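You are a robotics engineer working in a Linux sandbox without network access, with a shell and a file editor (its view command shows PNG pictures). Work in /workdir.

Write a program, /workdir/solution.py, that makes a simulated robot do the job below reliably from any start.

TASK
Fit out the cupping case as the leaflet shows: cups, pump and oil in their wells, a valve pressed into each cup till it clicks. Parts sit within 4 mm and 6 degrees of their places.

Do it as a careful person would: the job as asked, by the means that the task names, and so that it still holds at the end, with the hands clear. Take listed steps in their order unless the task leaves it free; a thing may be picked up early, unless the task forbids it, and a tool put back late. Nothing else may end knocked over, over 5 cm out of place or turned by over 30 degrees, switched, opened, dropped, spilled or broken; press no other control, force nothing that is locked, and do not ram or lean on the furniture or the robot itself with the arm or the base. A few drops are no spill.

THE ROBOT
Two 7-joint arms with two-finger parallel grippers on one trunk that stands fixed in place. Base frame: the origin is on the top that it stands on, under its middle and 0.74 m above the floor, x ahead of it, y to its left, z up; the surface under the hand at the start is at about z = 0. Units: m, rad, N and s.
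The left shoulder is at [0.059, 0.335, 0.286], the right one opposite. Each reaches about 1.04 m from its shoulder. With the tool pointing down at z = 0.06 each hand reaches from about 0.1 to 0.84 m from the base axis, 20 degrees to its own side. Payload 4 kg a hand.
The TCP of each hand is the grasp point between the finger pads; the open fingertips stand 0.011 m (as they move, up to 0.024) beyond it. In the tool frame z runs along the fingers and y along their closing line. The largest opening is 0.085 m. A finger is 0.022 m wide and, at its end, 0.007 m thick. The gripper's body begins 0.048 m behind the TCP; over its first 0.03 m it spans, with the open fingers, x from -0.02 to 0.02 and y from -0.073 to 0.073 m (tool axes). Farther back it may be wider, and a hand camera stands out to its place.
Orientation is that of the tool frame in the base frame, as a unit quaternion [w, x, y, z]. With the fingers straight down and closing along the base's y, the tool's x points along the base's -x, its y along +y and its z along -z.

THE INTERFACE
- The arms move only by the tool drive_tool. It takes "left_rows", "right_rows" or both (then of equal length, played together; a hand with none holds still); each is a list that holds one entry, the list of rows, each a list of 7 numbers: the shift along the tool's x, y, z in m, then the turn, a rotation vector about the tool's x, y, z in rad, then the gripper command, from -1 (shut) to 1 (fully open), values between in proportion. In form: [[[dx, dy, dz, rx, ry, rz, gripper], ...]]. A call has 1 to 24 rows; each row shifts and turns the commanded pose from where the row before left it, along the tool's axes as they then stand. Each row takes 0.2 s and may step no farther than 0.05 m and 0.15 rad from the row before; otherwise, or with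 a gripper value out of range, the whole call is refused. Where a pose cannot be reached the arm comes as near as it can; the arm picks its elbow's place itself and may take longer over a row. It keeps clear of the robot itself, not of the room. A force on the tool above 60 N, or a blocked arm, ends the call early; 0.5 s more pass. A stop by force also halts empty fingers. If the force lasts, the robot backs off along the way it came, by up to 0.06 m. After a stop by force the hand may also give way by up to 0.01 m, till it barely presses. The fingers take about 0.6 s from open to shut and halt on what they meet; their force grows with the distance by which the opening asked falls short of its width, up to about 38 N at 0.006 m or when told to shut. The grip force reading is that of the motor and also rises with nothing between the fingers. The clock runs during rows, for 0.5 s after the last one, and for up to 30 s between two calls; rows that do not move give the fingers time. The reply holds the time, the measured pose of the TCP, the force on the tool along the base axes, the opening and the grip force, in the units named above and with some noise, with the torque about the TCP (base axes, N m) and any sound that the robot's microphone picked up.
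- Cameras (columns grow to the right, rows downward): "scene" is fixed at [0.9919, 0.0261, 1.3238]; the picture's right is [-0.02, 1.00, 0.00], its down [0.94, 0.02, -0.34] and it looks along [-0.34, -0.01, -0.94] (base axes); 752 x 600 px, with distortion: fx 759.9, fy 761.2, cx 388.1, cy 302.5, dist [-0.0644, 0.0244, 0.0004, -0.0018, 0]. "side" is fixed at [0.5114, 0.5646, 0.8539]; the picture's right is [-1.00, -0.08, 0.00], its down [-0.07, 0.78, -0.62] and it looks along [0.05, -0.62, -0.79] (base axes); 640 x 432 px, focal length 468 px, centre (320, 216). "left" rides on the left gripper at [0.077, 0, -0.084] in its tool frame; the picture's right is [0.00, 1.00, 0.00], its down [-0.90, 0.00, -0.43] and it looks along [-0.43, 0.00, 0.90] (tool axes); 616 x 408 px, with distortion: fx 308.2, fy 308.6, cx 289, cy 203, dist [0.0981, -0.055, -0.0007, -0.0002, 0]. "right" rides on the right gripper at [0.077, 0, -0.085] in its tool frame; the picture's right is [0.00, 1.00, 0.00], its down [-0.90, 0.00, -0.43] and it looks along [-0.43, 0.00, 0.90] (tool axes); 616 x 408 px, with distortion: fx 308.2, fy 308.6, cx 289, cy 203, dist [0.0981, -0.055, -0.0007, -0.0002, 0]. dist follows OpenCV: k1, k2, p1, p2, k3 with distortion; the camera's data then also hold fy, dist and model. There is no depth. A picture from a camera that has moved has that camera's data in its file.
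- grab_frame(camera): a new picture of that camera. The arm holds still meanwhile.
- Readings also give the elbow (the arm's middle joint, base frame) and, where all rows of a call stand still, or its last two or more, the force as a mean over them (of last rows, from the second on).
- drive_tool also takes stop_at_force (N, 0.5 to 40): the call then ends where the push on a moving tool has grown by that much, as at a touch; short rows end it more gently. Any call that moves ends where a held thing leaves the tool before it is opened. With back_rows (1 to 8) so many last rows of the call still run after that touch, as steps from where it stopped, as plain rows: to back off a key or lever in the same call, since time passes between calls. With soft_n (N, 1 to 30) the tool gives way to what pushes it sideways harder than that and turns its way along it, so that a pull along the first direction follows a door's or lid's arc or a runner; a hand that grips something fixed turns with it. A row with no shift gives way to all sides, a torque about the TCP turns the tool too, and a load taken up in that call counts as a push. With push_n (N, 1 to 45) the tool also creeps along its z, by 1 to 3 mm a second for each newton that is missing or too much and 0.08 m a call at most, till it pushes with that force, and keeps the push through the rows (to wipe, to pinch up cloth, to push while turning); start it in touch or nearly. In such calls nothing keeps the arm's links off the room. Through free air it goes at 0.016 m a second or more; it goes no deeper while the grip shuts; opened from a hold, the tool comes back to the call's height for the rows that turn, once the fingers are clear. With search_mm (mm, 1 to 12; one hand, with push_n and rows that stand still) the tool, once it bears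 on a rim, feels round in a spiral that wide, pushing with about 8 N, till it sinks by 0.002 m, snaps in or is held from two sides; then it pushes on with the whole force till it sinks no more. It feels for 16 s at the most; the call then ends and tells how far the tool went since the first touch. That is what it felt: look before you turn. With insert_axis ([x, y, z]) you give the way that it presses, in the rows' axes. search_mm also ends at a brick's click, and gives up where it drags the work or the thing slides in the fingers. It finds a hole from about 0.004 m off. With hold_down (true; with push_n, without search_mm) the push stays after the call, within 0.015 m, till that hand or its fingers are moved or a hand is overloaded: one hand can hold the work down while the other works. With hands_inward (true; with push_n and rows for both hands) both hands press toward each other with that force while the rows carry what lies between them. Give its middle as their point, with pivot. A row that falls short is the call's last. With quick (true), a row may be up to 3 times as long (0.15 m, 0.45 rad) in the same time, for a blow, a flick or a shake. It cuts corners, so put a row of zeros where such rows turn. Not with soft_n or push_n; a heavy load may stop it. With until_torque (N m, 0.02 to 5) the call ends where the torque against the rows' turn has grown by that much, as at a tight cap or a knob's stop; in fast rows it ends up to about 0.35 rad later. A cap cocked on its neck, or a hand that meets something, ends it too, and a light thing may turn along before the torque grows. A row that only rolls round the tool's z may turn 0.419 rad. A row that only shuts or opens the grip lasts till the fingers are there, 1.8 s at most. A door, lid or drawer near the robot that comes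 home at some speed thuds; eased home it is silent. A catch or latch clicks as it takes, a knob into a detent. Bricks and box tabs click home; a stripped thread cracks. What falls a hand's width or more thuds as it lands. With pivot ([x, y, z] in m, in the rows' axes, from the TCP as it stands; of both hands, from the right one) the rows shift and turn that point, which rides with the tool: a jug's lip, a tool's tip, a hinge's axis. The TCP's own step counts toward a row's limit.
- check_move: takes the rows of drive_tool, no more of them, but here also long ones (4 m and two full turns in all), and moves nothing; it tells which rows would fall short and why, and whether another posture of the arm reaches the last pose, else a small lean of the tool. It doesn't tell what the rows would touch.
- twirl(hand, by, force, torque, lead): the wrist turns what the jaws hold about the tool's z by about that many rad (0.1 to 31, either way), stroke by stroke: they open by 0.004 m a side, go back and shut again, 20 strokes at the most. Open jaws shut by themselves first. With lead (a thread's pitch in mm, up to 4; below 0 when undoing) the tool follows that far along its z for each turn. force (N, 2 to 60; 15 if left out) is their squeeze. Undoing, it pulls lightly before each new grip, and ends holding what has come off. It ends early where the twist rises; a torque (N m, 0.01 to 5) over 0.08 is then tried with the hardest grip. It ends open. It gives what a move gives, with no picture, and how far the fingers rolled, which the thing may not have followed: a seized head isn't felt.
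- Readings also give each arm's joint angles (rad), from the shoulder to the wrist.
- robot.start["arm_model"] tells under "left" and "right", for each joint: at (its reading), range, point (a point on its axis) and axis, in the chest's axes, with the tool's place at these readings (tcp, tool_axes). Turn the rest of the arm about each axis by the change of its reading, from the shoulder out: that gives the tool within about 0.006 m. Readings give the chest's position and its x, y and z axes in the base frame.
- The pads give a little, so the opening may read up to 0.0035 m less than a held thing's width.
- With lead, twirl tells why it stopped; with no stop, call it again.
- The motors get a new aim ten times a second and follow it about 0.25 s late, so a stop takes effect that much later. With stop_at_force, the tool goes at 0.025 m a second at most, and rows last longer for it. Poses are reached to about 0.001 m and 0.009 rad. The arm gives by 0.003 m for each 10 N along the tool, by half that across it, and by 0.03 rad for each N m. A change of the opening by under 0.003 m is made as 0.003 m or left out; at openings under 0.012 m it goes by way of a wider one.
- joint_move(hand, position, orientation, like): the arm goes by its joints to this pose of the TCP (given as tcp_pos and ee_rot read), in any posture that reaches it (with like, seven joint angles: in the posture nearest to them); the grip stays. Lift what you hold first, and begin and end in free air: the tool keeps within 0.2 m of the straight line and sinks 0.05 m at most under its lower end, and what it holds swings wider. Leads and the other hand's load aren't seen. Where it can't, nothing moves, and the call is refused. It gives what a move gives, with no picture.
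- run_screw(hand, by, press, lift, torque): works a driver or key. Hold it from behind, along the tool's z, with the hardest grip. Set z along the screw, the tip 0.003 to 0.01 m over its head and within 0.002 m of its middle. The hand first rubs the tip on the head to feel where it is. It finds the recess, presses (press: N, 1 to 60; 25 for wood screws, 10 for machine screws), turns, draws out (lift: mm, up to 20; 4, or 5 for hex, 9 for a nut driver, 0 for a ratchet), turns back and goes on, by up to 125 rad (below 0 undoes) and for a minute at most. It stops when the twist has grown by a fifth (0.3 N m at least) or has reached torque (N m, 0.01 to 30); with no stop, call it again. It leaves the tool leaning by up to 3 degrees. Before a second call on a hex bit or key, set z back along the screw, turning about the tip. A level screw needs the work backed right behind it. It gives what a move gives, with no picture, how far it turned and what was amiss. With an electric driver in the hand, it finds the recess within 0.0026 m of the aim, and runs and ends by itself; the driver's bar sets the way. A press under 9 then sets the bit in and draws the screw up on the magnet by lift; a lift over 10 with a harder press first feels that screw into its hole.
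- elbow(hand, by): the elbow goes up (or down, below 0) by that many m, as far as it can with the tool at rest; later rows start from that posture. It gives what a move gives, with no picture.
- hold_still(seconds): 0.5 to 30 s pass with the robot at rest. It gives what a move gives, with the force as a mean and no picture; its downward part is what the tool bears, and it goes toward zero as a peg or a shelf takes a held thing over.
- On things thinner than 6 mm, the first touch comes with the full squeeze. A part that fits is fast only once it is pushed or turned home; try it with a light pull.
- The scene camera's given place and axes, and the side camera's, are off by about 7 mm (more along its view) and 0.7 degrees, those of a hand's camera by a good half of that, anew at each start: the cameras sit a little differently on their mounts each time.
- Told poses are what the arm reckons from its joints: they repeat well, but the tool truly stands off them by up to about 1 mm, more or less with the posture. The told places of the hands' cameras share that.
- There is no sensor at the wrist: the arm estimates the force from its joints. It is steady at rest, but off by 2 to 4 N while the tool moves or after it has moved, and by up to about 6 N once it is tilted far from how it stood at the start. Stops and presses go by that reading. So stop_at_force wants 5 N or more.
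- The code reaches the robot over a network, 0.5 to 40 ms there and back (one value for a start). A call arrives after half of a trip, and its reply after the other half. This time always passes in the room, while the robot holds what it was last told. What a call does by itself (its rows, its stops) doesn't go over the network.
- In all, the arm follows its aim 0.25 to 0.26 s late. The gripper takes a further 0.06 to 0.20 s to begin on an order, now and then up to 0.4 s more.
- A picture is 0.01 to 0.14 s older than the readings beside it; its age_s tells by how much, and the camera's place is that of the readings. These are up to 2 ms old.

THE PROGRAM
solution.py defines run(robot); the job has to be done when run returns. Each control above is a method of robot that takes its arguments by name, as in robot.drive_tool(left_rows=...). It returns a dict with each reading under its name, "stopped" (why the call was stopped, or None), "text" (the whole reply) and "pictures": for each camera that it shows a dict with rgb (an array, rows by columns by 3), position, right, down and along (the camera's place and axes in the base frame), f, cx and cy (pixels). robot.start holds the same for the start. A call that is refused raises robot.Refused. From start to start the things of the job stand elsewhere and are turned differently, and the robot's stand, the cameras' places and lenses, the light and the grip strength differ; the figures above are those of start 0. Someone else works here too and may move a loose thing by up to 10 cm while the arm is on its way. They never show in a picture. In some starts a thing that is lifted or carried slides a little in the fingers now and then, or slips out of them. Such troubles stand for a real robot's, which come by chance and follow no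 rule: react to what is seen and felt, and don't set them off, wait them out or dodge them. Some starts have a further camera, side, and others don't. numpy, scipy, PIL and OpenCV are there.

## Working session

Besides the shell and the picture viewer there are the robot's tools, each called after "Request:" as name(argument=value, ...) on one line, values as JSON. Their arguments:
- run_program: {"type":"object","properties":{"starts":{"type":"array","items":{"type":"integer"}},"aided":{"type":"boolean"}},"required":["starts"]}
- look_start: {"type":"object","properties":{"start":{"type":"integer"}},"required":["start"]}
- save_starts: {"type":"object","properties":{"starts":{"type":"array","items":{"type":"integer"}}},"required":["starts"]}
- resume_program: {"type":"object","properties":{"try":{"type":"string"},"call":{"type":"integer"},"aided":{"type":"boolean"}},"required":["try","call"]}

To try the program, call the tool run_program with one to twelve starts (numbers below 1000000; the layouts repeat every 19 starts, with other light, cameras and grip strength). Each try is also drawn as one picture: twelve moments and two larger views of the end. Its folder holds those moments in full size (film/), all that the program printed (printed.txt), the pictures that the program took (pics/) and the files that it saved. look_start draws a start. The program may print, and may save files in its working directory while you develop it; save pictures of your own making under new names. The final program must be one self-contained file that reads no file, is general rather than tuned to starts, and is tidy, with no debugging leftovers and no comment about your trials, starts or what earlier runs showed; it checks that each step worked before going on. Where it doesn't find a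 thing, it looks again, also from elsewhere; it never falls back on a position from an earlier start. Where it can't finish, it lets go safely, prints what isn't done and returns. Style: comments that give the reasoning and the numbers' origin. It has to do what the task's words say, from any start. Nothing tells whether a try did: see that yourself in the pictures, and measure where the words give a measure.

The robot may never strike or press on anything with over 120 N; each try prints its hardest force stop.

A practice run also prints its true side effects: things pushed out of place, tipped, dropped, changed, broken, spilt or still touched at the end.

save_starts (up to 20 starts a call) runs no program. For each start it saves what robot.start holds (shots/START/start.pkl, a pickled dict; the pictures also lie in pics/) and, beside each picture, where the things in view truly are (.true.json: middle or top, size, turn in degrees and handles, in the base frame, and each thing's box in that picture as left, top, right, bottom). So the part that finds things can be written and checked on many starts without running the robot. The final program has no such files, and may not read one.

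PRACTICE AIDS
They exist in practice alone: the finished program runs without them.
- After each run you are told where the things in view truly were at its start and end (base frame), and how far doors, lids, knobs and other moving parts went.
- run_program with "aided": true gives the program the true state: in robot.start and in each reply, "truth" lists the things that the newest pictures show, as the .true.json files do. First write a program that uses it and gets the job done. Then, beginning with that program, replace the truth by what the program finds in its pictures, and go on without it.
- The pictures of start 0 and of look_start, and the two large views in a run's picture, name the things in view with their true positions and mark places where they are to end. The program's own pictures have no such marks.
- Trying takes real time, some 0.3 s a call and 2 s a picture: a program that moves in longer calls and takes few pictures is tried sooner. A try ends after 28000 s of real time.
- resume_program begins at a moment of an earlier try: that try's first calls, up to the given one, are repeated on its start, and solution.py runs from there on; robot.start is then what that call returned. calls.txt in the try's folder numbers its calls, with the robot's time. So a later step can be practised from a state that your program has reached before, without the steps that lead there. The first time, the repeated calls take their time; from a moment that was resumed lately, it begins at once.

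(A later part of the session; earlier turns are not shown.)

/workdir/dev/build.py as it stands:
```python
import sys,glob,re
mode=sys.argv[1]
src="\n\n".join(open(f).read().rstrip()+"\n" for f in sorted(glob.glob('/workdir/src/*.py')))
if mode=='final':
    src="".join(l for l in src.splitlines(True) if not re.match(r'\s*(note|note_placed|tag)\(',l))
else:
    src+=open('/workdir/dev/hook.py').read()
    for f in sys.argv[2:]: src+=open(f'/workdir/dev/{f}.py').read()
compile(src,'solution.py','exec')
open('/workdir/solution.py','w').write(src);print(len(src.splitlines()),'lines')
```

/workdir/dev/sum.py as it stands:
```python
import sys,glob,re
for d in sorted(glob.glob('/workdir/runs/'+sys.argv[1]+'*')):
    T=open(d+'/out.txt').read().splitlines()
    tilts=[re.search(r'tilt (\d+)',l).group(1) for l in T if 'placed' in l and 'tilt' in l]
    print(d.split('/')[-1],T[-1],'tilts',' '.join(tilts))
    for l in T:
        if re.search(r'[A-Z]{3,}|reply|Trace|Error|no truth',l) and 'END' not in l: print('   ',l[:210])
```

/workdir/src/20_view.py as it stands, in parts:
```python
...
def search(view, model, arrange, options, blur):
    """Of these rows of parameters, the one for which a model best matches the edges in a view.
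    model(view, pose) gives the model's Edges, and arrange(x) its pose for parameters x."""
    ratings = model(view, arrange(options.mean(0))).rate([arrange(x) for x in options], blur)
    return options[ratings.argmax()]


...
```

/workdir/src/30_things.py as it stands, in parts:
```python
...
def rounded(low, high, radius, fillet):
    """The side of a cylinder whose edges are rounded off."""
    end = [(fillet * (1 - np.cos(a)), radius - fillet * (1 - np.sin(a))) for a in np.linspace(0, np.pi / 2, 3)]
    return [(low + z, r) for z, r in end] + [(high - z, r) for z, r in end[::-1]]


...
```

```bash
cd /workdir; ls runs | grep -E "start(3|22|41|117)$"
```

```text
003_start3
```

View /workdir/runs/026_start136/pics/000_scene.png

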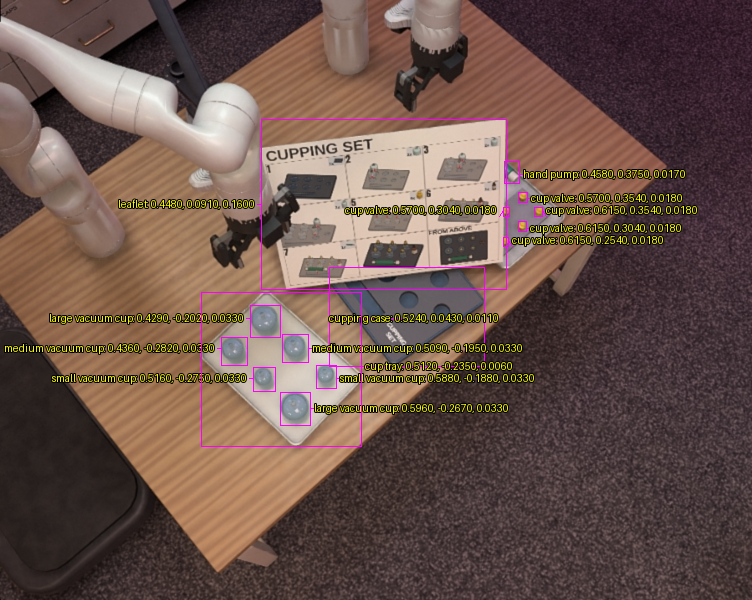

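View /workdir/runs/026_start136/pics/000_side.png

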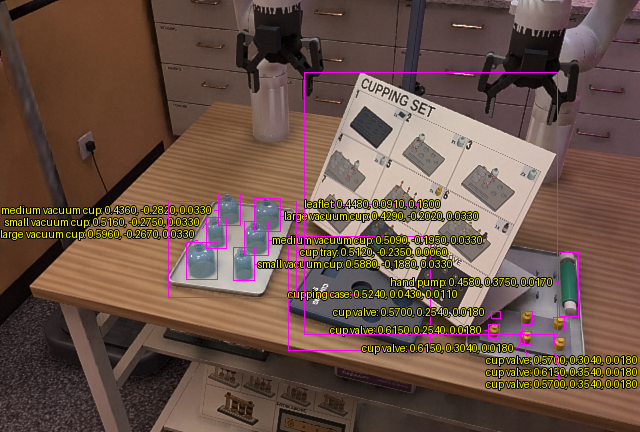

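```bash
cd /workdir
python3 dev/build.py dev watch
```

```text
1720 lines
```

Request:
run_program(starts=[131,132,133,134,135,136,137,138,139,140,141,145], aided=true)

```text
start 131: the program ran to its end; ended at 436 s after 406 calls; force stops 0; side effects: none; picture: runs/027_start131/film.png
truly, at the start (base frame, m): cupping case middle [0.483, -0.006, 0.011], turned 15.0 degrees; large vacuum cup middle [0.535, -0.329, 0.029], turned 42.0 degrees; large vacuum cup middle [0.743, -0.198, 0.033], turned 135.0 degrees; medium vacuum cup middle [0.629, -0.311, 0.033], turned 135.0 degrees; medium vacuum cup middle [0.629, -0.198, 0.033], turned 135.0 degrees; small vacuum cup middle [0.686, -0.255, 0.033], turned 135.0 degrees; small vacuum cup middle [0.686, -0.141, 0.033], turned 135.0 degrees; hand pump middle [0.208, 0.15, 0.017], turned -135.0 degrees; glide oil bottle middle [0.241, 0.098, 0.042], turned -52.0 degrees; cup valve middle [0.375, 0.198, 0.018], turned 135.0 degrees; cup valve middle [0.343, 0.166, 0.018], turned 135.0 degrees; cup valve middle [0.339, 0.233, 0.018], turned 135.0 degrees; cup valve middle [0.308, 0.202, 0.018], turned 135.0 degrees; cup valve middle [0.304, 0.269, 0.018], turned 135.0 degrees; cup valve middle [0.272, 0.237, 0.018], turned 135.0 degrees; leaflet middle [0.253, -0.213, 0.133], turned 137.0 degrees
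truly, at the end (base frame, m): cupping case middle [0.483, -0.006, 0.011], turned 15.0 degrees; large vacuum cup middle [0.375, 0.033, 0.038], turned 90.0 degrees; large vacuum cup middle [0.394, -0.038, 0.038], turned -172.0 degrees; medium vacuum cup middle [0.47, -0.02, 0.038], turned 113.0 degrees; medium vacuum cup middle [0.451, 0.053, 0.038], turned 132.0 degrees; small vacuum cup middle [0.52, 0.071, 0.038], turned 169.0 degrees; small vacuum cup middle [0.539, 0.0, 0.038], turned 153.0 degrees; hand pump middle [0.477, -0.084, 0.022], turned 15.0 degrees; glide oil bottle middle [0.583, 0.051, 0.047], turned -49.0 degrees; cup valve middle [0.52, 0.071, 0.073], turned 140.0 degrees; cup valve middle [0.47, -0.02, 0.073], turned 134.0 degrees; cup valve middle [0.451, 0.053, 0.073], turned 138.0 degrees; cup valve middle [0.394, -0.038, 0.073], turned 134.0 degrees; cup valve middle [0.539, 0.0, 0.073], turned 136.0 degrees; cup valve middle [0.375, 0.033, 0.073], turned 137.0 degrees
The case is fitted out.

start 132: the program ran to its end; ended at 425 s after 400 calls; force stops 0; side effects: none; picture: runs/027_start132/film.png
truly, at the start (base frame, m): cupping case middle [0.466, -0.017, 0.011], turned 138.0 degrees; large vacuum cup middle [0.604, -0.244, 0.033], turned 144.0 degrees; large vacuum cup middle [0.763, -0.161, 0.033], turned 144.0 degrees; medium vacuum cup middle [0.669, -0.291, 0.033], turned 144.0 degrees; medium vacuum cup middle [0.651, -0.179, 0.033], turned 144.0 degrees; small vacuum cup middle [0.716, -0.226, 0.033], turned 144.0 degrees; small vacuum cup middle [0.698, -0.114, 0.033], turned 144.0 degrees; hand pump middle [0.212, 0.164, 0.017], turned -134.0 degrees; glide oil bottle middle [0.284, 0.09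, 0.042], turned 37.0 degrees; cup valve middle [0.378, 0.215, 0.018], turned 136.0 degrees; cup valve middle [0.347, 0.182, 0.018], turned 136.0 degrees; cup valve middle [0.342, 0.25, 0.018], turned 136.0 degrees; cup valve middle [0.311, 0.217, 0.018], turned 136.0 degrees; cup valve middle [0.306, 0.284, 0.018], turned 136.0 degrees; cup valve middle [0.275, 0.252, 0.018], turned 136.0 degrees; valve tray middle [0.273, 0.178, 0.007], turned 136.0 degrees
truly, at the end (base frame, m): cupping case middle [0.466, -0.017, 0.011], turned 138.0 degrees; large vacuum cup middle [0.492, -0.128, 0.038], turned 149.0 degrees; large vacuum cup middle [0.542, -0.074, 0.038], turned 147.0 degrees; medium vacuum cup middle [0.484, -0.021, 0.038], turned -149.0 degrees; medium vacuum cup middle [0.435, -0.076, 0.038], turned 141.0 degrees; small vacuum cup middle [0.381, -0.029, 0.038], turned 179.0 degrees; small vacuum cup middle [0.431, 0.026, 0.038], turned 134.0 degrees; hand pump middle [0.535, 0.022, 0.022], turned 138.0 degrees; glide oil bottle middle [0.364, 0.038, 0.047], turned 14.0 degrees; cup valve middle [0.485, -0.021, 0.073], turned 135.0 degrees; cup valve middle [0.542, -0.074, 0.073], turned 138.0 degrees; cup valve middle [0.435, -0.076, 0.073], turned 140.0 degrees; cup valve middle [0.492, -0.128, 0.073], turned 141.0 degrees; cup valve middle [0.431, 0.026, 0.073], turned 135.0 degrees; cup valve middle [0.381, -0.029, 0.073], turned 133.0 degrees; leaflet middle [0.315, -0.277, 0.133], turned 145.0 degrees
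The case is fitted out.

start 133: the program ran to its end; ended at 458 s after 410 calls; force stops 0; side effects: none; picture: runs/027_start133/film.png
truly, at the start (base frame, m): cupping case middle [0.476, -0.026, 0.011], turned -31.0 degrees; large vacuum cup middle [0.519, -0.366, 0.029], turned -137.0 degrees; large vacuum cup middle [0.791, -0.216, 0.033], turned 125.0 degrees; medium vacuum cup middle [0.661, -0.308, 0.033], turned 125.0 degrees; medium vacuum cup middle [0.68, -0.196, 0.033], turned 125.0 degrees; small vacuum cup middle [0.726, -0.262, 0.033], turned 125.0 degrees; small vacuum cup middle [0.745, -0.15, 0.033], turned 125.0 degrees; hand pump middle [0.208, 0.15, 0.017], turned -135.0 degrees; glide oil bottle middle [0.245, 0.119, 0.042], turned 17.0 degrees; cup valve middle [0.375, 0.198, 0.018], turned 135.0 degrees; cup valve middle [0.343, 0.166, 0.018], turned 135.0 degrees; cup valve middle [0.339, 0.233, 0.018], turned 135.0 degrees; cup valve middle [0.308, 0.202, 0.018], turned 135.0 degrees; cup valve middle [0.304, 0.269, 0.018], turned 135.0 degrees; cup valve middle [0.272, 0.237, 0.018], turned 135.0 degrees; valve tray middle [0.269, 0.163, 0.007], turned 135.0 degrees
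truly, at the end (base frame, m): cupping case middle [0.476, -0.026, 0.011], turned -31.0 degrees; large vacuum cup middle [0.431, 0.079, 0.038], turned -84.0 degrees; large vacuum cup middle [0.392, 0.016, 0.038], turned 140.0 degrees; medium vacuum cup middle [0.497, 0.038, 0.038], turned 128.0 degrees; medium vacuum cup middle [0.459, -0.025, 0.038], turned 100.0 degrees; small vacuum cup middle [0.558, 0.0, 0.038], turned 153.0 degrees; small vacuum cup middle [0.52, -0.063, 0.038], turned 129.0 degrees; hand pump middle [0.417, -0.078, 0.022], turned -32.0 degrees; glide oil bottle middle [0.587, -0.06, 0.047], turned 33.0 degrees; cup valve middle [0.558, 0.0, 0.073], turned 133.0 degrees; cup valve middle [0.392, 0.016, 0.073], turned 132.0 degrees; cup valve middle [0.497, 0.038, 0.073], turned 134.0 degrees; cup valve middle [0.459, -0.025, 0.073], turned 131.0 degrees; cup valve middle [0.52, -0.063, 0.073], turned 132.0 degrees; cup valve middle [0.431, 0.079, 0.073], turned 143.0 degrees
The case is fitted out.

start 134: the program ran to its end; ended at 445 s after 401 calls; force stops 0; side effects: none; picture: runs/027_start134/film.png
truly, at the start (base frame, m): cupping case middle [0.447, -0.058, 0.011], turned -43.0 degrees; large vacuum cup middle [0.538, -0.329, 0.029], turned -46.0 degrees; large vacuum cup middle [0.791, -0.206, 0.033], turned 140.0 degrees; medium vacuum cup middle [0.687, -0.328, 0.033], turned 140.0 degrees; medium vacuum cup middle [0.678, -0.215, 0.033], turned 140.0 degrees; small vacuum cup middle [0.739, -0.267, 0.033], turned 140.0 degrees; small vacuum cup middle [0.73, -0.154, 0.033], turned 140.0 degrees; hand pump middle [0.216, 0.154, 0.017], turned -128.0 degrees; glide oil bottle middle [0.251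, 0.065, 0.042], turned -41.0 degrees; cup valve middle [0.376, 0.221, 0.018], turned 142.0 degrees; cup valve middle [0.348, 0.186, 0.018], turned 142.0 degrees; cup valve middle [0.337, 0.252, 0.018], turned 142.0 degrees; cup valve middle [0.309, 0.217, 0.018], turned 142.0 degrees; cup valve middle [0.298, 0.283, 0.018], turned 142.0 degrees; cup valve middle [0.27, 0.248, 0.018], turned 142.0 degrees; valve tray middle [0.275, 0.174, 0.007], turned 142.0 degrees
truly, at the end (base frame, m): cupping case middle [0.447, -0.058, 0.011], turned -43.0 degrees; large vacuum cup middle [0.424, 0.056, 0.038], turned 1.0 degrees; large vacuum cup middle [0.373, 0.001, 0.038], turned 131.0 degrees; medium vacuum cup middle [0.481, 0.001, 0.038], turned 144.0 degrees; medium vacuum cup middle [0.429, -0.053, 0.038], turned 144.0 degrees; small vacuum cup middle [0.481, -0.103, 0.038], turned 129.0 degrees; small vacuum cup middle [0.533, -0.048, 0.038], turned 133.0 degrees; hand pump middle [0.377, -0.095, 0.022], turned -43.0 degrees; glide oil bottle middle [0.548, -0.112, 0.047], turned -74.0 degrees; cup valve middle [0.481, 0.001, 0.073], turned 143.0 degrees; cup valve middle [0.429, -0.053, 0.073], turned 140.0 degrees; cup valve middle [0.424, 0.056, 0.073], turned 147.0 degrees; cup valve middle [0.373, 0.001, 0.073], turned 146.0 degrees; cup valve middle [0.481, -0.103, 0.073], turned 146.0 degrees; cup valve middle [0.533, -0.048, 0.073], turned 136.0 degrees
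The case is fitted out.

start 135: the program ran to its end; ended at 449 s after 409 calls; force stops 0; side effects: none; picture: runs/027_start135/film.png
truly, at the start (base frame, m): cupping case middle [0.473, -0.087, 0.011], turned 87.0 degrees; large vacuum cup middle [0.405, -0.37, 0.033], turned 61.0 degrees; large vacuum cup middle [0.574, -0.462, 0.033], turned 83.0 degrees; medium vacuum cup middle [0.415, -0.443, 0.033], turned 83.0 degrees; medium vacuum cup middle [0.504, -0.373, 0.033], turned 83.0 degrees; small vacuum cup middle [0.495, -0.452, 0.033], turned 83.0 degrees; small vacuum cup middle [0.584, -0.383, 0.033], turned 83.0 degrees; hand pump middle [0.414, 0.218, 0.017], turned -170.0 degrees; glide oil bottle middle [0.421, 0.166, 0.042], turned 81.0 degrees; cup valve middle [0.578, 0.161, 0.018], turned 100.0 degrees; cup valve middle [0.534, 0.154, 0.018], turned 100.0 degrees; cup valve middle [0.57, 0.21, 0.018], turned 100.0 degrees; cup valve middle [0.525, 0.203, 0.018], turned 100.0 degrees; cup valve middle [0.561, 0.26, 0.018], turned 100.0 degrees; cup valve middle [0.517, 0.252, 0.018], turned 100.0 degrees; cup tray middle [0.5, -0.413, 0.006], turned 83.0 degrees
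truly, at the end (base frame, m): cupping case middle [0.473, -0.087, 0.011], turned 87.0 degrees; large vacuum cup middle [0.475, -0.18, 0.038], turned 87.0 degrees; large vacuum cup middle [0.402, -0.177, 0.038], turned 100.0 degrees; medium vacuum cup middle [0.48, -0.103, 0.038], turned 93.0 degrees; medium vacuum cup middle [0.407, -0.099, 0.038], turned 100.0 degrees; small vacuum cup middle [0.41, -0.026, 0.038], turned 128.0 degrees; small vacuum cup middle [0.483, -0.031, 0.038], turned 112.0 degrees; hand pump middle [0.547, -0.116, 0.022], turned 87.0 degrees; glide oil bottle middle [0.451, 0.027, 0.047], turned 79.0 degrees; cup valve middle [0.41, -0.026, 0.073], turned 95.0 degrees; cup valve middle [0.483, -0.031, 0.073], turned 103.0 degrees; cup valve middle [0.48, -0.103, 0.073], turned 102.0 degrees; cup valve middle [0.407, -0.099, 0.073], turned 98.0 degrees; cup valve middle [0.475, -0.18, 0.073], turned 102.0 degrees; cup valve middle [0.402, -0.177, 0.073], turned 99.0 degrees; cup tray middle [0.5, -0.413, 0.006], turned 83.0 degrees
The case is fitted out.

start 136: the program ran to its end; ended at 138 s after 92 calls; force stops 0; side effects: none; picture: runs/027_start136/film.png
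truly, at the start (base frame, m): cupping case middle [0.524, 0.043, 0.011], turned -7.0 degrees; large vacuum cup middle [0.429, -0.202, 0.033], turned 95.0 degrees; large vacuum cup middle [0.596, -0.267, 0.033], turned 95.0 degrees; medium vacuum cup middle [0.436, -0.282, 0.033], turned 95.0 degrees; medium vacuum cup middle [0.509, -0.195, 0.033], turned 95.0 degrees; small vacuum cup middle [0.516, -0.275, 0.033], turned 95.0 degrees; small vacuum cup middle [0.588, -0.188, 0.033], turned 95.0 degrees; hand pump middle [0.458, 0.375, 0.017], turned -180.0 degrees; cup valve middle [0.615, 0.254, 0.018], turned 90.0 degrees; cup valve middle [0.57, 0.254, 0.018], turned 90.0 degrees; cup valve middle [0.615, 0.304, 0.018], turned 90.0 degrees; cup valve middle [0.57, 0.304, 0.018], turned 90.0 degrees; cup valve middle [0.615, 0.354, 0.018], turned 90.0 degrees; cup valve middle [0.57, 0.354, 0.018], turned 90.0 degrees; leaflet middle [0.448, 0.091, 0.16], turned 55.0 degrees; cup tray middle [0.512, -0.235, 0.006], turned 95.0 degrees
truly, at the end (base frame, m): cupping case middle [0.524, 0.043, 0.011], turned -7.0 degrees; large vacuum cup middle [0.429, -0.202, 0.033], turned 95.0 degrees; large vacuum cup middle [0.596, -0.267, 0.033], turned 95.0 degrees; medium vacuum cup middle [0.436, -0.282, 0.033], turned 95.0 degrees; medium vacuum cup middle [0.509, -0.195, 0.033], turned 95.0 degrees; small vacuum cup middle [0.516, -0.275, 0.033], turned 95.0 degrees; small vacuum cup middle [0.588, -0.188, 0.033], turned 95.0 degrees; hand pump middle [0.458, 0.375, 0.017], turned -180.0 degrees; cup valve middle [0.615, 0.254, 0.018], turned 90.0 degrees; cup valve middle [0.57, 0.254, 0.018], turned 90.0 degrees; cup valve middle [0.615, 0.304, 0.018], turned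 90.0 degrees; cup valve middle [0.57, 0.304, 0.018], turned 90.0 degrees; cup valve middle [0.615, 0.354, 0.018], turned 90.0 degrees; cup valve middle [0.57, 0.354, 0.018], turned 90.0 degrees
Stopped: the case is not to be seen.
Not in place: large cup, large cup, medium cup, medium cup, small cup, small cup, valve, valve, valve, valve, valve, valve, oil, pump

start 137: the program ran to its end; ended at 469 s after 414 calls; force stops 0; side effects: none; picture: runs/027_start137/film.png
truly, at the start (base frame, m): cupping case middle [0.453, -0.032, 0.011], turned 131.0 degrees; large vacuum cup middle [0.538, -0.346, 0.029], turned 25.0 degrees; large vacuum cup middle [0.781, -0.185, 0.033], turned 141.0 degrees; medium vacuum cup middle [0.679, -0.309, 0.033], turned 141.0 degrees; medium vacuum cup middle [0.668, -0.196, 0.033], turned 141.0 degrees; small vacuum cup middle [0.73, -0.247, 0.033], turned 141.0 degrees; small vacuum cup middle [0.719, -0.135, 0.033], turned 141.0 degrees; hand pump middle [0.222, 0.168, 0.017], turned -125.0 degrees; glide oil bottle middle [0.264, 0.05, 0.042], turned 168.0 degrees; cup valve middle [0.378, 0.244, 0.018], turned 145.0 degrees; cup valve middle [0.352, 0.207, 0.018], turned 145.0 degrees; cup valve middle [0.337, 0.273, 0.018], turned 145.0 degrees; cup valve middle [0.311, 0.236, 0.018], turned 145.0 degrees; cup valve middle [0.296, 0.301, 0.018], turned 145.0 degrees; cup valve middle [0.271, 0.265, 0.018], turned 145.0 degrees; leaflet middle [0.253, -0.193, 0.133], turned 133.0 degrees
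truly, at the end (base frame, m): cupping case middle [0.453, -0.032, 0.011], turned 131.0 degrees; large vacuum cup middle [0.466, -0.146, 0.038], turned 53.0 degrees; large vacuum cup middle [0.521, -0.098, 0.038], turned 134.0 degrees; medium vacuum cup middle [0.415, -0.087, 0.038], turned 137.0 degrees; medium vacuum cup middle [0.47, -0.038, 0.038], turned 139.0 degrees; small vacuum cup middle [0.367, -0.033, 0.038], turned 144.0 degrees; small vacuum cup middle [0.423, 0.015, 0.038], turned 133.0 degrees; hand pump middle [0.524, -0.003, 0.022], turned 131.0 degrees; glide oil bottle middle [0.358, 0.032, 0.047], turned -169.0 degrees; cup valve middle [0.367, -0.033, 0.073], turned 139.0 degrees; cup valve middle [0.415, -0.087, 0.073], turned 140.0 degrees; cup valve middle [0.47, -0.038, 0.073], turned 149.0 degrees; cup valve middle [0.466, -0.146, 0.073], turned 150.0 degrees; cup valve middle [0.423, 0.015, 0.073], turned 142.0 degrees; cup valve middle [0.521, -0.098, 0.073], turned 148.0 degrees
The case is fitted out.

start 138: the program ran to its end; ended at 428 s after 401 calls; force stops 0; side effects: none; picture: runs/027_start138/film.png
truly, at the start (base frame, m): cupping case middle [0.409, -0.015, 0.011], turned -115.0 degrees; large vacuum cup middle [0.526, -0.222, 0.033], turned 136.0 degrees; large vacuum cup middle [0.695, -0.163, 0.033], turned 136.0 degrees; medium vacuum cup middle [0.583, -0.278, 0.033], turned 136.0 degrees; medium vacuum cup middle [0.582, -0.164, 0.033], turned 136.0 degrees; small vacuum cup middle [0.639, -0.22, 0.033], turned 136.0 degrees; small vacuum cup middle [0.637, -0.107, 0.033], turned 136.0 degrees; hand pump middle [0.149, 0.173, 0.017], turned -138.0 degrees; glide oil bottle middle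 [0.138, 0.082, 0.042], turned -136.0 degrees; cup valve middle [0.318, 0.211, 0.018], turned 132.0 degrees; cup valve middle [0.284, 0.182, 0.018], turned 132.0 degrees; cup valve middle [0.285, 0.249, 0.018], turned 132.0 degrees; cup valve middle [0.251, 0.219, 0.018], turned 132.0 degrees; cup valve middle [0.251, 0.286, 0.018], turned 132.0 degrees; cup valve middle [0.218, 0.256, 0.018], turned 132.0 degrees; leaflet middle [0.179, -0.207, 0.133], turned 132.0 degrees
truly, at the end (base frame, m): cupping case middle [0.409, -0.015, 0.011], turned -115.0 degrees; large vacuum cup middle [0.509, 0.043, 0.038], turned 141.0 degrees; large vacuum cup middle [0.442, 0.074, 0.038], turned 133.0 degrees; medium vacuum cup middle [0.409, 0.003, 0.038], turned 163.0 degrees; medium vacuum cup middle [0.476, -0.028, 0.038], turned 155.0 degrees; small vacuum cup middle [0.446, -0.093, 0.038], turned 133.0 degrees; small vacuum cup middle [0.378, -0.062, 0.038], turned -160.0 degrees; hand pump middle [0.353, 0.039, 0.022], turned -115.0 degrees; glide oil bottle middle [0.389, -0.129, 0.047], turned -92.0 degrees; cup valve middle [0.409, 0.003, 0.073], turned 134.0 degrees; cup valve middle [0.476, -0.028, 0.073], turned 136.0 degrees; cup valve middle [0.446, -0.093, 0.074], turned 128.0 degrees; cup valve middle [0.442, 0.074, 0.073], turned 131.0 degrees; cup valve middle [0.378, -0.062, 0.073], turned 134.0 degrees; cup valve middle [0.509, 0.043, 0.073], turned 131.0 degrees
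The case is fitted out.

start 139: the program ran to its end; ended at 454 s after 410 calls; force stops 0; side effects: none; picture: runs/027_start139/film.png
truly, at the start (base frame, m): cupping case middle [0.468, -0.008, 0.011], turned 166.0 degrees; large vacuum cup middle [0.295, -0.274, 0.029], turned -105.0 degrees; large vacuum cup middle [0.559, -0.319, 0.033], turned 88.0 degrees; medium vacuum cup middle [0.399, -0.313, 0.033], turned 88.0 degrees; medium vacuum cup middle [0.482, -0.236, 0.033], turned 88.0 degrees; small vacuum cup middle [0.479, -0.316, 0.033], turned 88.0 degrees; small vacuum cup middle [0.562, -0.239, 0.033], turned 88.0 degrees; hand pump middle [0.399, 0.31, 0.017], turned -178.0 degrees; glide oil bottle middle [0.347, 0.246, 0.042], turned 23.0 degrees; cup valve middle [0.554, 0.232, 0.018], turned 92.0 degrees; cup valve middle [0.509, 0.23, 0.018], turned 92.0 degrees; cup valve middle [0.552, 0.282, 0.018], turned 92.0 degrees; cup valve middle [0.507, 0.28, 0.018], turned 92.0 degrees; cup valve middle [0.55, 0.332, 0.018], turned 92.0 degrees; cup valve middle [0.505, 0.33, 0.018], turned 92.0 degrees; valve tray middle [0.452, 0.278, 0.007], turned 92.0 degrees
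truly, at the end (base frame, m): cupping case middle [0.468, -0.008, 0.011], turned 166.0 degrees; large vacuum cup middle [0.561, -0.023, 0.038], turned -64.0 degrees; large vacuum cup middle [0.542, -0.093, 0.038], turned 103.0 degrees; medium vacuum cup middle [0.486, -0.003, 0.038], turned 88.0 degrees; medium vacuum cup middle [0.467, -0.076, 0.038], turned 107.0 degrees; small vacuum cup middle [0.398, -0.059, 0.038], turned 125.0 degrees; small vacuum cup middle [0.415, 0.014, 0.038], turned 122.0 degrees; hand pump middle [0.511, 0.056, 0.022], turned 166.0 degrees; glide oil bottle middle [0.352, -0.01, 0.047], turned 82.0 degrees; cup valve middle [0.415, 0.014, 0.073], turned 96.0 degrees; cup valve middle [0.542, -0.093, 0.073], turned 98.0 degrees; cup valve middle [0.561, -0.023, 0.073], turned 97.0 degrees; cup valve middle [0.398, -0.059, 0.073], turned 96.0 degrees; cup valve middle [0.467, -0.076, 0.073], turned 93.0 degrees; cup valve middle [0.486, -0.003, 0.073], turned 89.0 degrees
The case is fitted out.

start 140: the program ran to its end; ended at 442 s after 422 calls; force stops 0; side effects: none; picture: runs/027_start140/film.png
truly, at the start (base frame, m): cupping case middle [0.398, -0.018, 0.011], turned 129.0 degrees; large vacuum cup middle [0.556, -0.261, 0.033], turned 42.0 degrees; large vacuum cup middle [0.706, -0.201, 0.033], turned 137.0 degrees; medium vacuum cup middle [0.597, -0.318, 0.033], turned 137.0 degrees; medium vacuum cup middle [0.593, -0.205, 0.033], turned 137.0 degrees; small vacuum cup middle [0.652, -0.26, 0.033], turned 137.0 degrees; small vacuum cup middle [0.647, -0.147, 0.033], turned 137.0 degrees; hand pump middle [0.146, 0.162, 0.017], turned -138.0 degrees; glide oil bottle middle [0.16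, 0.101, 0.042], turned -49.0 degrees; cup valve middle [0.315, 0.202, 0.018], turned 132.0 degrees; cup valve middle [0.281, 0.172, 0.018], turned 132.0 degrees; cup valve middle [0.281, 0.239, 0.018], turned 132.0 degrees; cup valve middle [0.248, 0.209, 0.018], turned 132.0 degrees; cup valve middle [0.247, 0.276, 0.018], turned 132.0 degrees; cup valve middle [0.214, 0.246, 0.018], turned 132.0 degrees; leaflet middle [0.268, -0.232, 0.133], turned 135.0 degrees
truly, at the end (base frame, m): cupping case middle [0.398, -0.018, 0.011], turned 129.0 degrees; large vacuum cup middle [0.405, -0.133, 0.038], turned 42.0 degrees; large vacuum cup middle [0.462, -0.087, 0.038], turned 135.0 degrees; medium vacuum cup middle [0.414, -0.025, 0.038], turned 143.0 degrees; medium vacuum cup middle [0.356, -0.071, 0.038], turned 142.0 degrees; small vacuum cup middle [0.312, -0.016, 0.038], turned -178.0 degrees; small vacuum cup middle [0.37, 0.03, 0.038], turned 169.0 degrees; hand pump middle [0.47, 0.008, 0.022], turned 129.0 degrees; glide oil bottle middle [0.306, 0.051, 0.047], turned -81.0 degrees; cup valve middle [0.414, -0.025, 0.073], turned 133.0 degrees; cup valve middle [0.356, -0.071, 0.073], turned 130.0 degrees; cup valve middle [0.312, -0.016, 0.073], turned 138.0 degrees; cup valve middle [0.462, -0.087, 0.073], turned 128.0 degrees; cup valve middle [0.37, 0.03, 0.073], turned 132.0 degrees; cup valve middle [0.405, -0.133, 0.073], turned 134.0 degrees
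Retrying: the oil has slid in the fingers.
The case is fitted out.

start 141: the program ran to its end; ended at 452 s after 405 calls; force stops 0; side effects: none; picture: runs/027_start141/film.png
truly, at the start (base frame, m): cupping case middle [0.479, 0.023, 0.011], turned 16.0 degrees; large vacuum cup middle [0.407, -0.238, 0.033], turned 82.0 degrees; large vacuum cup middle [0.555, -0.339, 0.033], turned 82.0 degrees; medium vacuum cup middle [0.396, -0.318, 0.033], turned 82.0 degrees; medium vacuum cup middle [0.486, -0.249, 0.033], turned 82.0 degrees; small vacuum cup middle [0.475, -0.329, 0.033], turned 82.0 degrees; small vacuum cup middle [0.566, -0.26, 0.033], turned 82.0 degrees; hand pump middle [0.418, 0.318, 0.017], turned -178.0 degrees; glide oil bottle middle [0.363, 0.232, 0.042], turned 164.0 degrees; cup valve middle [0.573, 0.24, 0.018], turned 92.0 degrees; cup valve middle [0.528, 0.238, 0.018], turned 92.0 degrees; cup valve middle [0.571, 0.29, 0.018], turned 92.0 degrees; cup valve middle [0.526, 0.288, 0.018], turned 92.0 degrees; cup valve middle [0.569, 0.34, 0.018], turned 92.0 degrees; cup valve middle [0.524, 0.338, 0.018], turned 92.0 degrees; cup tray middle [0.481, -0.289, 0.006], turned 82.0 degrees
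truly, at the end (base frame, m): cupping case middle [0.479, 0.023, 0.011], turned 16.0 degrees; large vacuum cup middle [0.37, 0.062, 0.038], turned 120.0 degrees; large vacuum cup middle [0.39, -0.009, 0.038], turned 105.0 degrees; medium vacuum cup middle [0.465, 0.011, 0.038], turned 120.0 degrees; medium vacuum cup middle [0.446, 0.082, 0.038], turned 118.0 degrees; small vacuum cup middle [0.516, 0.101, 0.038], turned 125.0 degrees; small vacuum cup middle [0.534, 0.029, 0.038], turned 112.0 degrees; hand pump middle [0.476, -0.056, 0.022], turned 16.0 degrees; glide oil bottle middle [0.58, 0.082, 0.047], turned 168.0 degrees; cup valve middle [0.516, 0.101, 0.073], turned 87.0 degrees; cup valve middle [0.534, 0.029, 0.073], turned 94.0 degrees; cup valve middle [0.465, 0.011, 0.073], turned 93.0 degrees; cup valve middle [0.39, -0.009, 0.073], turned 97.0 degrees; cup valve middle [0.446, 0.082, 0.073], turned 92.0 degrees; cup valve middle [0.37, 0.062, 0.073], turned 96.0 degrees
The case is fitted out.

start 145: the program ran to its end; ended at 457 s after 421 calls; force stops 0; side effects: none; picture: runs/027_start145/film.png
truly, at the start (base frame, m): cupping case middle [0.376, -0.01, 0.011], turned 45.0 degrees; large vacuum cup middle [0.489, -0.173, 0.033], turned 131.0 degrees; large vacuum cup middle [0.662, -0.128, 0.033], turned 131.0 degrees; medium vacuum cup middle [0.541, -0.233, 0.033], turned 131.0 degrees; medium vacuum cup middle [0.549, -0.12, 0.033], turned 131.0 degrees; small vacuum cup middle [0.601, -0.18, 0.033], turned 131.0 degrees; small vacuum cup middle [0.609, -0.067, 0.033], turned 131.0 degrees; hand pump middle [0.106, 0.2, 0.017], turned -133.0 degrees; glide oil bottle middle [0.182, 0.074, 0.038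], turned 20.0 degrees; cup valve middle [0.27, 0.255, 0.018], turned 137.0 degrees; cup valve middle [0.24, 0.222, 0.018], turned 137.0 degrees; cup valve middle [0.234, 0.289, 0.018], turned 137.0 degrees; cup valve middle [0.203, 0.256, 0.018], turned 137.0 degrees; cup valve middle [0.197, 0.323, 0.018], turned 137.0 degrees; cup valve middle [0.166, 0.29, 0.018], turned 137.0 degrees; leaflet middle [0.217, -0.228, 0.133], turned 133.0 degrees
truly, at the end (base frame, m): cupping case middle [0.376, -0.01, 0.011], turned 45.0 degrees; large vacuum cup middle [0.263, -0.029, 0.038], turned 133.0 degrees; large vacuum cup middle [0.316, -0.082, 0.038], turned 134.0 degrees; medium vacuum cup middle [0.37, -0.028, 0.038], turned 141.0 degrees; medium vacuum cup middle [0.319, 0.025, 0.038], turned 139.0 degrees; small vacuum cup middle [0.37, 0.075, 0.038], turned -180.0 degrees; small vacuum cup middle [0.422, 0.024, 0.038], turned 173.0 degrees; hand pump middle [0.409, -0.081, 0.022], turned 44.0 degrees; glide oil bottle middle [0.435, 0.089, 0.047], turned 41.0 degrees; cup valve middle [0.319, 0.025, 0.073], turned 132.0 degrees; cup valve middle [0.316, -0.082, 0.073], turned 133.0 degrees; cup valve middle [0.37, 0.075, 0.073], turned 139.0 degrees; cup valve middle [0.263, -0.029, 0.073], turned 140.0 degrees; cup valve middle [0.422, 0.024, 0.073], turned 138.0 degrees; cup valve middle [0.37, -0.028, 0.073], turned 159.0 degrees
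The case is fitted out.
```

```bash
cd /workdir; python3 dev/sum.py 027 | cut -c1-170; grep -A45 "== 12" runs/027_start140/out.txt | cut -c1-150 | head -48; grep locate runs/027_start136/out.txt | cut -c1-80
```

```text
027_start131 [406 436] END real 628 s, cpu 23 s tilts 0 0 0 0 0 0 0 0 0 0 0 0 0 9 9 9 0 9 9
027_start132 [400 425] END real 610 s, cpu 20 s tilts 0 0 0 0 0 0 0 0 2 0 0 0 0 7 7 7 0 7 7
027_start133 [410 458] END real 646 s, cpu 24 s tilts 0 0 0 0 0 0 0 0 0 0 0 0 0 5 5 5 0 5 5
    [38 64]    PHANTOM pump [0.207 0.138 0.017]
    [38 64]    PHANTOM large cup [ 0.528 -0.356  0.004]
    [38 64]    PHANTOM small cup [ 0.026 -0.04   0.004]
    [107 144]    CHANGE medium vacuum cup [0.769, -0.22, 0.033] 129.0 tilt 0 nearest was [0.68, -0.196, 0.033]
    [108 144]    CHANGE medium vacuum cup [0.773, -0.221, 0.033] 129.0 tilt 0 nearest was [0.769, -0.22, 0.033]
027_start134 [401 445] END real 617 s, cpu 21 s tilts 0 0 0 0 0 0 0 0 0 0 0 0 0 5 5 5 0 5 5
    [39 65]    UNKNOWN oil [0.251, 0.065, 0.042] 0
    [43 73]    UNKNOWN oil [0.251, 0.065, 0.042] 0
    [65 97]    UNKNOWN oil [0.251, 0.065, 0.042] 0
    [87 124]    UNKNOWN oil [0.251, 0.065, 0.042] 0
    [109 147]    UNKNOWN oil [0.251, 0.065, 0.042] 0
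    [131 168]    UNKNOWN oil [0.251, 0.065, 0.042] 0
    [153 190]    UNKNOWN oil [0.251, 0.065, 0.042] 0
    [175 213]    UNKNOWN oil [0.251, 0.065, 0.042] 0
    [278 311]    SLIDE valve [ 1.39  -1.138 -0.566] tilt 4 0 [0.43, -0.052, 0.073] open 0.0084
027_start135 [409 449] END real 620 s, cpu 23 s tilts 0 0 0 0 0 0 0 0 0 0 0 0 0 9 9 9 0 9 9
    [121 149]    SLIDE medium cup [-0.708 -1.098 -4.299] tilt 0 1 [0.481, -0.104, 0.066] open 0.0416
027_start136 [92 138] END real 167 s, cpu 29 s tilts 
027_start137 [414 469] END real 648 s, cpu 25 s tilts 0 0 0 0 0 0 0 0 0 1 0 0 0 10 10 10 0 10 10
    [39 65]    PHANTOM medium cup [0.297 0.33  0.004]
    [230 281]    SLIDE valve [-0.174  1.615 -0.606] tilt 4 8 [0.521, -0.097, 0.077] open 0.0084
    [232 283]    SLIDE valve [ 0.247 -1.183 -0.493] tilt 7 0 [0.522, -0.098, 0.073] open 0.0084
027_start138 [401 428] END real 648 s, cpu 22 s tilts 0 0 0 0 0 0 0 0 0 0 4 3 0 10 11 4 0 12 4 8
    [301 323]    SLIDE valve [-0.141  0.405  0.603] tilt 0 4 [0.447, -0.094, 0.079] open 0.0084
    [388 408]    CHANGE hand pump [0.354, 0.038, 0.022] -115.0 tilt 15 nearest was [0.352, 0.039, 0.022]
    [396 419] DOUBT [13]
027_start139 [410 454] END real 627 s, cpu 23 s tilts 0 0 0 0 0 0 0 0 0 0 0 0 0 13 13 13 0 0 13
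    [38 63]    PHANTOM small cup [ 0.206 -0.758  0.004]
    [38 63]    PHANTOM medium cup [0.574 0.347 0.004]
    [38 63]    PHANTOM large cup [0.349 0.207 0.004]
    [401 440] DOUBT [6, 13]
027_start140 [422 442] END real 626 s, cpu 23 s tilts 0 0 0 0 0 0 1 0 0 0 0 0 0 8 8 8 1 8 8
    [320 341]    CHANGE valve tray [0.206, 0.169, 0.007] 132.0 tilt 0 nearest was [0.207, 0.172, 0.007]
    [349 369] held err OFF [ 4.065 -0.763  4.727] tilt 1 est 8 slide 18.3
    [349 369] TROUBLE the oil has slid in the fingers
    [352 371]    SLIDE oil [0.258 1.261 0.862] tilt 1 8 [0.159, 0.099, 0.061] open 0.0295
    [353 371] held err OFF [-1.484  0.096  5.032] tilt 8 est 0 slide 18.0
027_start141 [405 452] END real 626 s, cpu 24 s tilts 0 0 0 0 0 0 0 0 0 0 0 0 0 0 0 0 0 0 0
    [38 64]    PHANTOM medium cup [0.594 0.345 0.004]
027_start145 [421 457] END real 624 s, cpu 23 s tilts 0 0 0 0 0 0 0 0 0 0 0 0 0 9 9 9 0 0 9
    [38 62]    UNKNOWN oil [0.182, 0.074, 0.038] 0
    [41 68]    UNKNOWN oil [0.182, 0.074, 0.038] 0
    [63 92]    UNKNOWN oil [0.182, 0.074, 0.038] 0
    [85 115]    UNKNOWN oil [0.182, 0.074, 0.038] 0
    [107 137]    UNKNOWN oil [0.182, 0.074, 0.038] 0
    [129 159]    UNKNOWN oil [0.182, 0.074, 0.038] 0
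    [151 181]    UNKNOWN oil [0.182, 0.074, 0.038] 0
    [296 324]    SLIDE valve [-0.468  0.095  0.496] tilt 7 3 [0.371, -0.026, 0.073] open 0.0085
    [413 443] DOUBT [12, 13]
[336 356] == 12 oil
[339 359] loose po
[340 359] grip right 0.0 [0.    0.    0.046] twist -1.2
[343 362] part [-0.22  -0.118 -1.029  0.572] 267 0.7564 0.4939
[345 365] part [ 0.345 -0.507  0.568 -0.497] 320 0.7191 0.5108
[347 367] gripped 0.03 17.0
[349 369] held [ 1.295  0.685  0.13   0.246 -0.012] 17 0.0854
[349 369]   slid [  -1.286    1.546   17.751 -143.594    1.034] 89 0.5235
[349 369] held err OFF [ 4.065 -0.763  4.727] tilt 1 est 8 slide 18.3
[349 369] TROUBLE the oil has slid in the fingers
[352 371]    SLIDE oil [0.258 1.261 0.862] tilt 1 8 [0.159, 0.099, 0.061] open 0.0295
[353 371] held [ 0.338  0.595 -0.032  4.264 -0.15 ] 15 0.0758
[353 371]   slid [  -1.058    1.24    17.495 -143.057    0.469] 87 0.5029
[353 371] held err OFF [-1.484  0.096  5.032] tilt 8 est 0 slide 18.0
[355 373] lowered True [0.497 0.361 6.615] [ 0.  -1.8  0.1]
[361 379] loose po
[361 379] == 12 oil
[364 381] loose po
[365 381] grip right 0.0 [0.    0.    0.046] twist -1.2
[368 383] part [-0.419 -0.208 -0.834 -0.167] 273 0.78 0.4817
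[370 386] part [ 0.288 -0.289  0.223  0.551] 327 0.7432 0.5056
[372 389] gripped 0.0295 17.4
[374 390] held [ 0.416  1.121  0.117 -3.467 -0.173] 154 0.7739
[374 390]   slid [  -2.004    1.178   -2.182 -143.274    0.608] 112 0.5989
[374 390] held err  [-0.449 -0.169 -0.996] tilt 0 est 0 slide 0.4
[377 392] held [ 0.657  1.186  0.074 -1.227 -0.214] 169 0.845
[377 392] held err  [-1.082 -0.16  -0.954] tilt 0 est 0 slide 0.7
[377 392] case [-0.225  0.274 -0.096 -0.487] 86 0.9053
[379 394] lowered False [ 0.467 -0.331 -0.761] [ 0.5 -1.5  1.1]
[383 398] case [ 0.141 -0.005 -0.086  0.948] 138 0.9583
[383 398] placed  [1.021 0.21  0.65 ] tilt 0 -81.0 case err [ 0.526 -0.203]
[383 398] part [ 0.811  0.021 -0.08  -0.945] 128 0.8951 0.5405
[383 398] inspect oil [ 0.811  0.021 -0.08 ]
[383 398] == 13 pump
[386 402] loose p
[387 402] grip right -0.13 [-0.011  0.     0.019] twist -0.6497
[390 405] part [-0.222 -0.023 -0.062  0.61 ] 527 0.9055 0.5906
[392 407] part [-0.03   0.134  0.059  0.358] 505 0.8306 0.5714
[394 409] gripped 0.0255 17.0
[396 410] held [-0.477  0.938 -0.076 -4.978  0.984] 243 0.8836
[396 410] held err  [-0.4   -0.37   0.237] tilt 6 est 1 slide 0.5
[399 414] held [ 0.359  0.585 -0.141 -6.347  0.407] 248 0.9084
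[399 414] held err  [-0.305 -0.278 -0.09 ] tilt 6 est 0 slide 0.4
[399 414] case [-0.747 -0.668  0.046 -0.778] 75 0.8333
[401 416] lowered False [-0.271 -0.503  6.897] [ 0.3 -1.5  2.1]
[405 420] case [-0.551  1.157 -0.084 -1.59 ] 150 0.9804
[405 420] placed  [-1.242 -1.141  0.   ] tilt 8 129.0 case err [-0.771  0.286]
[405 420] inspect pump None
[5 18] locate case 0.4921 [0.548 0.046 0.   ]
[6 18] locate case 0.4925 [0.548 0.046 0.   ]
[9 23] locate case 0.4925 [0.548 0.046 0.   ]
[12 27] locate case 0.4925 [0.548 0.046 0.   ]
[15 31] locate case 0.4925 [0.548 0.046 0.   ]
[18 35] locate case 0.5008 [ 0.497 -0.228  0.   ]
[21 40] locate case 0.5008 [ 0.497 -0.228  0.   ]
[24 44] locate case 0.5008 [ 0.497 -0.228  0.   ]
[29 50] locate case 0.5008 [ 0.497 -0.228  0.   ]
[32 54] locate case 0.5008 [ 0.497 -0.228  0.   ]
[35 58] locate case 0.5008 [ 0.497 -0.228  0.   ]
[38 62] locate case 0.5008 [ 0.497 -0.228  0.   ]
[41 66] locate case 0.5008 [ 0.497 -0.228  0.   ]
[44 71] locate case 0.5008 [ 0.497 -0.228  0.   ]
[48 78] locate case 0.4882 [ 0.533 -0.258  0.   ]
[52 86] locate case 0.4917 [0.548 0.046 0.   ]
[55 90] locate case 0.4917 [0.548 0.046 0.   ]
[58 93] locate case 0.4917 [0.548 0.046 0.   ]
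[61 97] locate case 0.4917 [0.548 0.046 0.   ]
[64 101] locate case 0.4993 [ 0.498 -0.228  0.   ]
[67 105] locate case 0.4993 [ 0.498 -0.228  0.   ]
[70 109] locate case 0.4993 [ 0.498 -0.228  0.   ]
[75 115] locate case 0.4993 [ 0.498 -0.228  0.   ]
[78 119] locate case 0.4993 [ 0.498 -0.228  0.   ]
[81 123] locate case 0.4993 [ 0.498 -0.228  0.   ]
[84 126] locate case 0.4993 [ 0.498 -0.228  0.   ]
[87 130] locate case 0.4993 [ 0.498 -0.228  0.   ]
[90 134] locate case 0.4993 [ 0.498 -0.228  0.   ]
```

```bash
cd /workdir && sed -n '/== 10/,/== 12/p' runs/027_start138/out.txt | grep -v "loose\|\] part\|\] case\|inspect" | cut -c1-120; echo; grep -h "locate case" runs/02[0247]*/out.txt | grep -v "0.548\|0.49[78] \|0.533" | awk '{print $5}' | sort -n | head -8 | tr '\n' ' '; grep -h "locate leaflet" runs/02[0247]*/out.txt | awk '{print $5}' | sort -n | head -8 | tr '\n' ' '; echo; cat runs/02[0247]*/out.txt | grep "placed" | grep -v "no truth" | awk '/tilt/{for(i=1;i<=NF;i++) if($i=="tilt") print $(i+1)}' | wc -l
python3 - <<'E'
import glob,re,collections
C=collections.Counter()
for f in glob.glob('/workdir/runs/02[0247]*/out.txt'):
    cur=None
    for l in open(f):
        m=re.search(r'== (\d+)',l)
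        if m: cur=int(m.group(1))
        if ' placed' in l and 'tilt' in l and cur is not None and 6<=cur<12:
            C[int(re.search(r'tilt (\d+)',l).group(1))]+=1; cur=None
print(sorted(C.items()))
E
```

```text
[283 305] == 10 valve
[287 308] grip right 0.0 [0.    0.    0.044] twist -1.2
[294 315] gripped 0.0084 34.9
[296 316] held [ 0.09   0.192  0.075 -2.239  0.049] 16 0.9412
[296 316] held err  [ 1.11  -0.592 -0.591] tilt 0 est 0 slide 0.1
[299 321] held [-0.168  0.097  0.065 -3.394  0.053] 15 0.9375
[299 321] held err  [ 0.895 -0.22  -0.582] tilt 0 est 0 slide 0.2
[301 323]    SLIDE valve [-0.141  0.405  0.603] tilt 0 4 [0.447, -0.094, 0.079] open 0.0084
[301 323]   press 6.2 F[-1.  1.  4.] [] v79/4 c0
[302 324]   press 5.0 F[-0.  1. 12.] [] v78/3 c0
[303 325]   press 3.6 F[ 0.  0. 18.] [] v77/4 c0
[304 326]   press 0.1 F[ 1.  0. 20.] ['snap'] v74/5 c0
[305 327]   press -0.2 F[-1. -1. 31.] ['snap'] v73/4 c0
[310 332] placed  [0.85  0.646 0.1  ] tilt 4 128.0 case err [-1.262  0.138]
[310 332] == 11 valve
[314 336] grip right 0.0 [0.    0.    0.044] twist -1.2
[321 342] gripped 0.0084 34.9
[323 344] held [-0.411  0.226 -0.005 -2.202  0.034] 15 0.9375
[323 344] held err  [ 1.597 -0.23  -0.487] tilt 1 est 0 slide 0.4
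[326 348] held [-0.047 -0.034  0.091 -3.675  0.041] 16 0.9412
[326 348] held err  [ 1.234  0.079 -0.588] tilt 1 est 1 slide 0.2
[328 349]   press 6.3 F[-0. -1.  4.] [] v80/4 c0
[329 350]   press 5.2 F[-1. -2. 12.] [] v78/3 c0
[330 352]   press 3.6 F[-1. -0. 18.] [] v77/4 c0
[331 353]   press -0.2 F[ 0. -1. 20.] ['snap'] v74/6 c0
[332 354]   press -0.7 F[-3. -2. 30.] ['snap'] v73/4 c0
[337 359] placed  [-0.083  0.372  0.1  ] tilt 3 134.0 case err [-0.811  0.177]
[337 359] == 12 oil

0.7388 0.806 0.8208 0.8335 0.8346 0.8347 0.8378 0.8381 0.7851 0.7851 0.7865 0.8133 0.8238 0.8314 0.8317 0.8318 
580
[(0, 196), (1, 2), (2, 2), (3, 3), (4, 1)]
```

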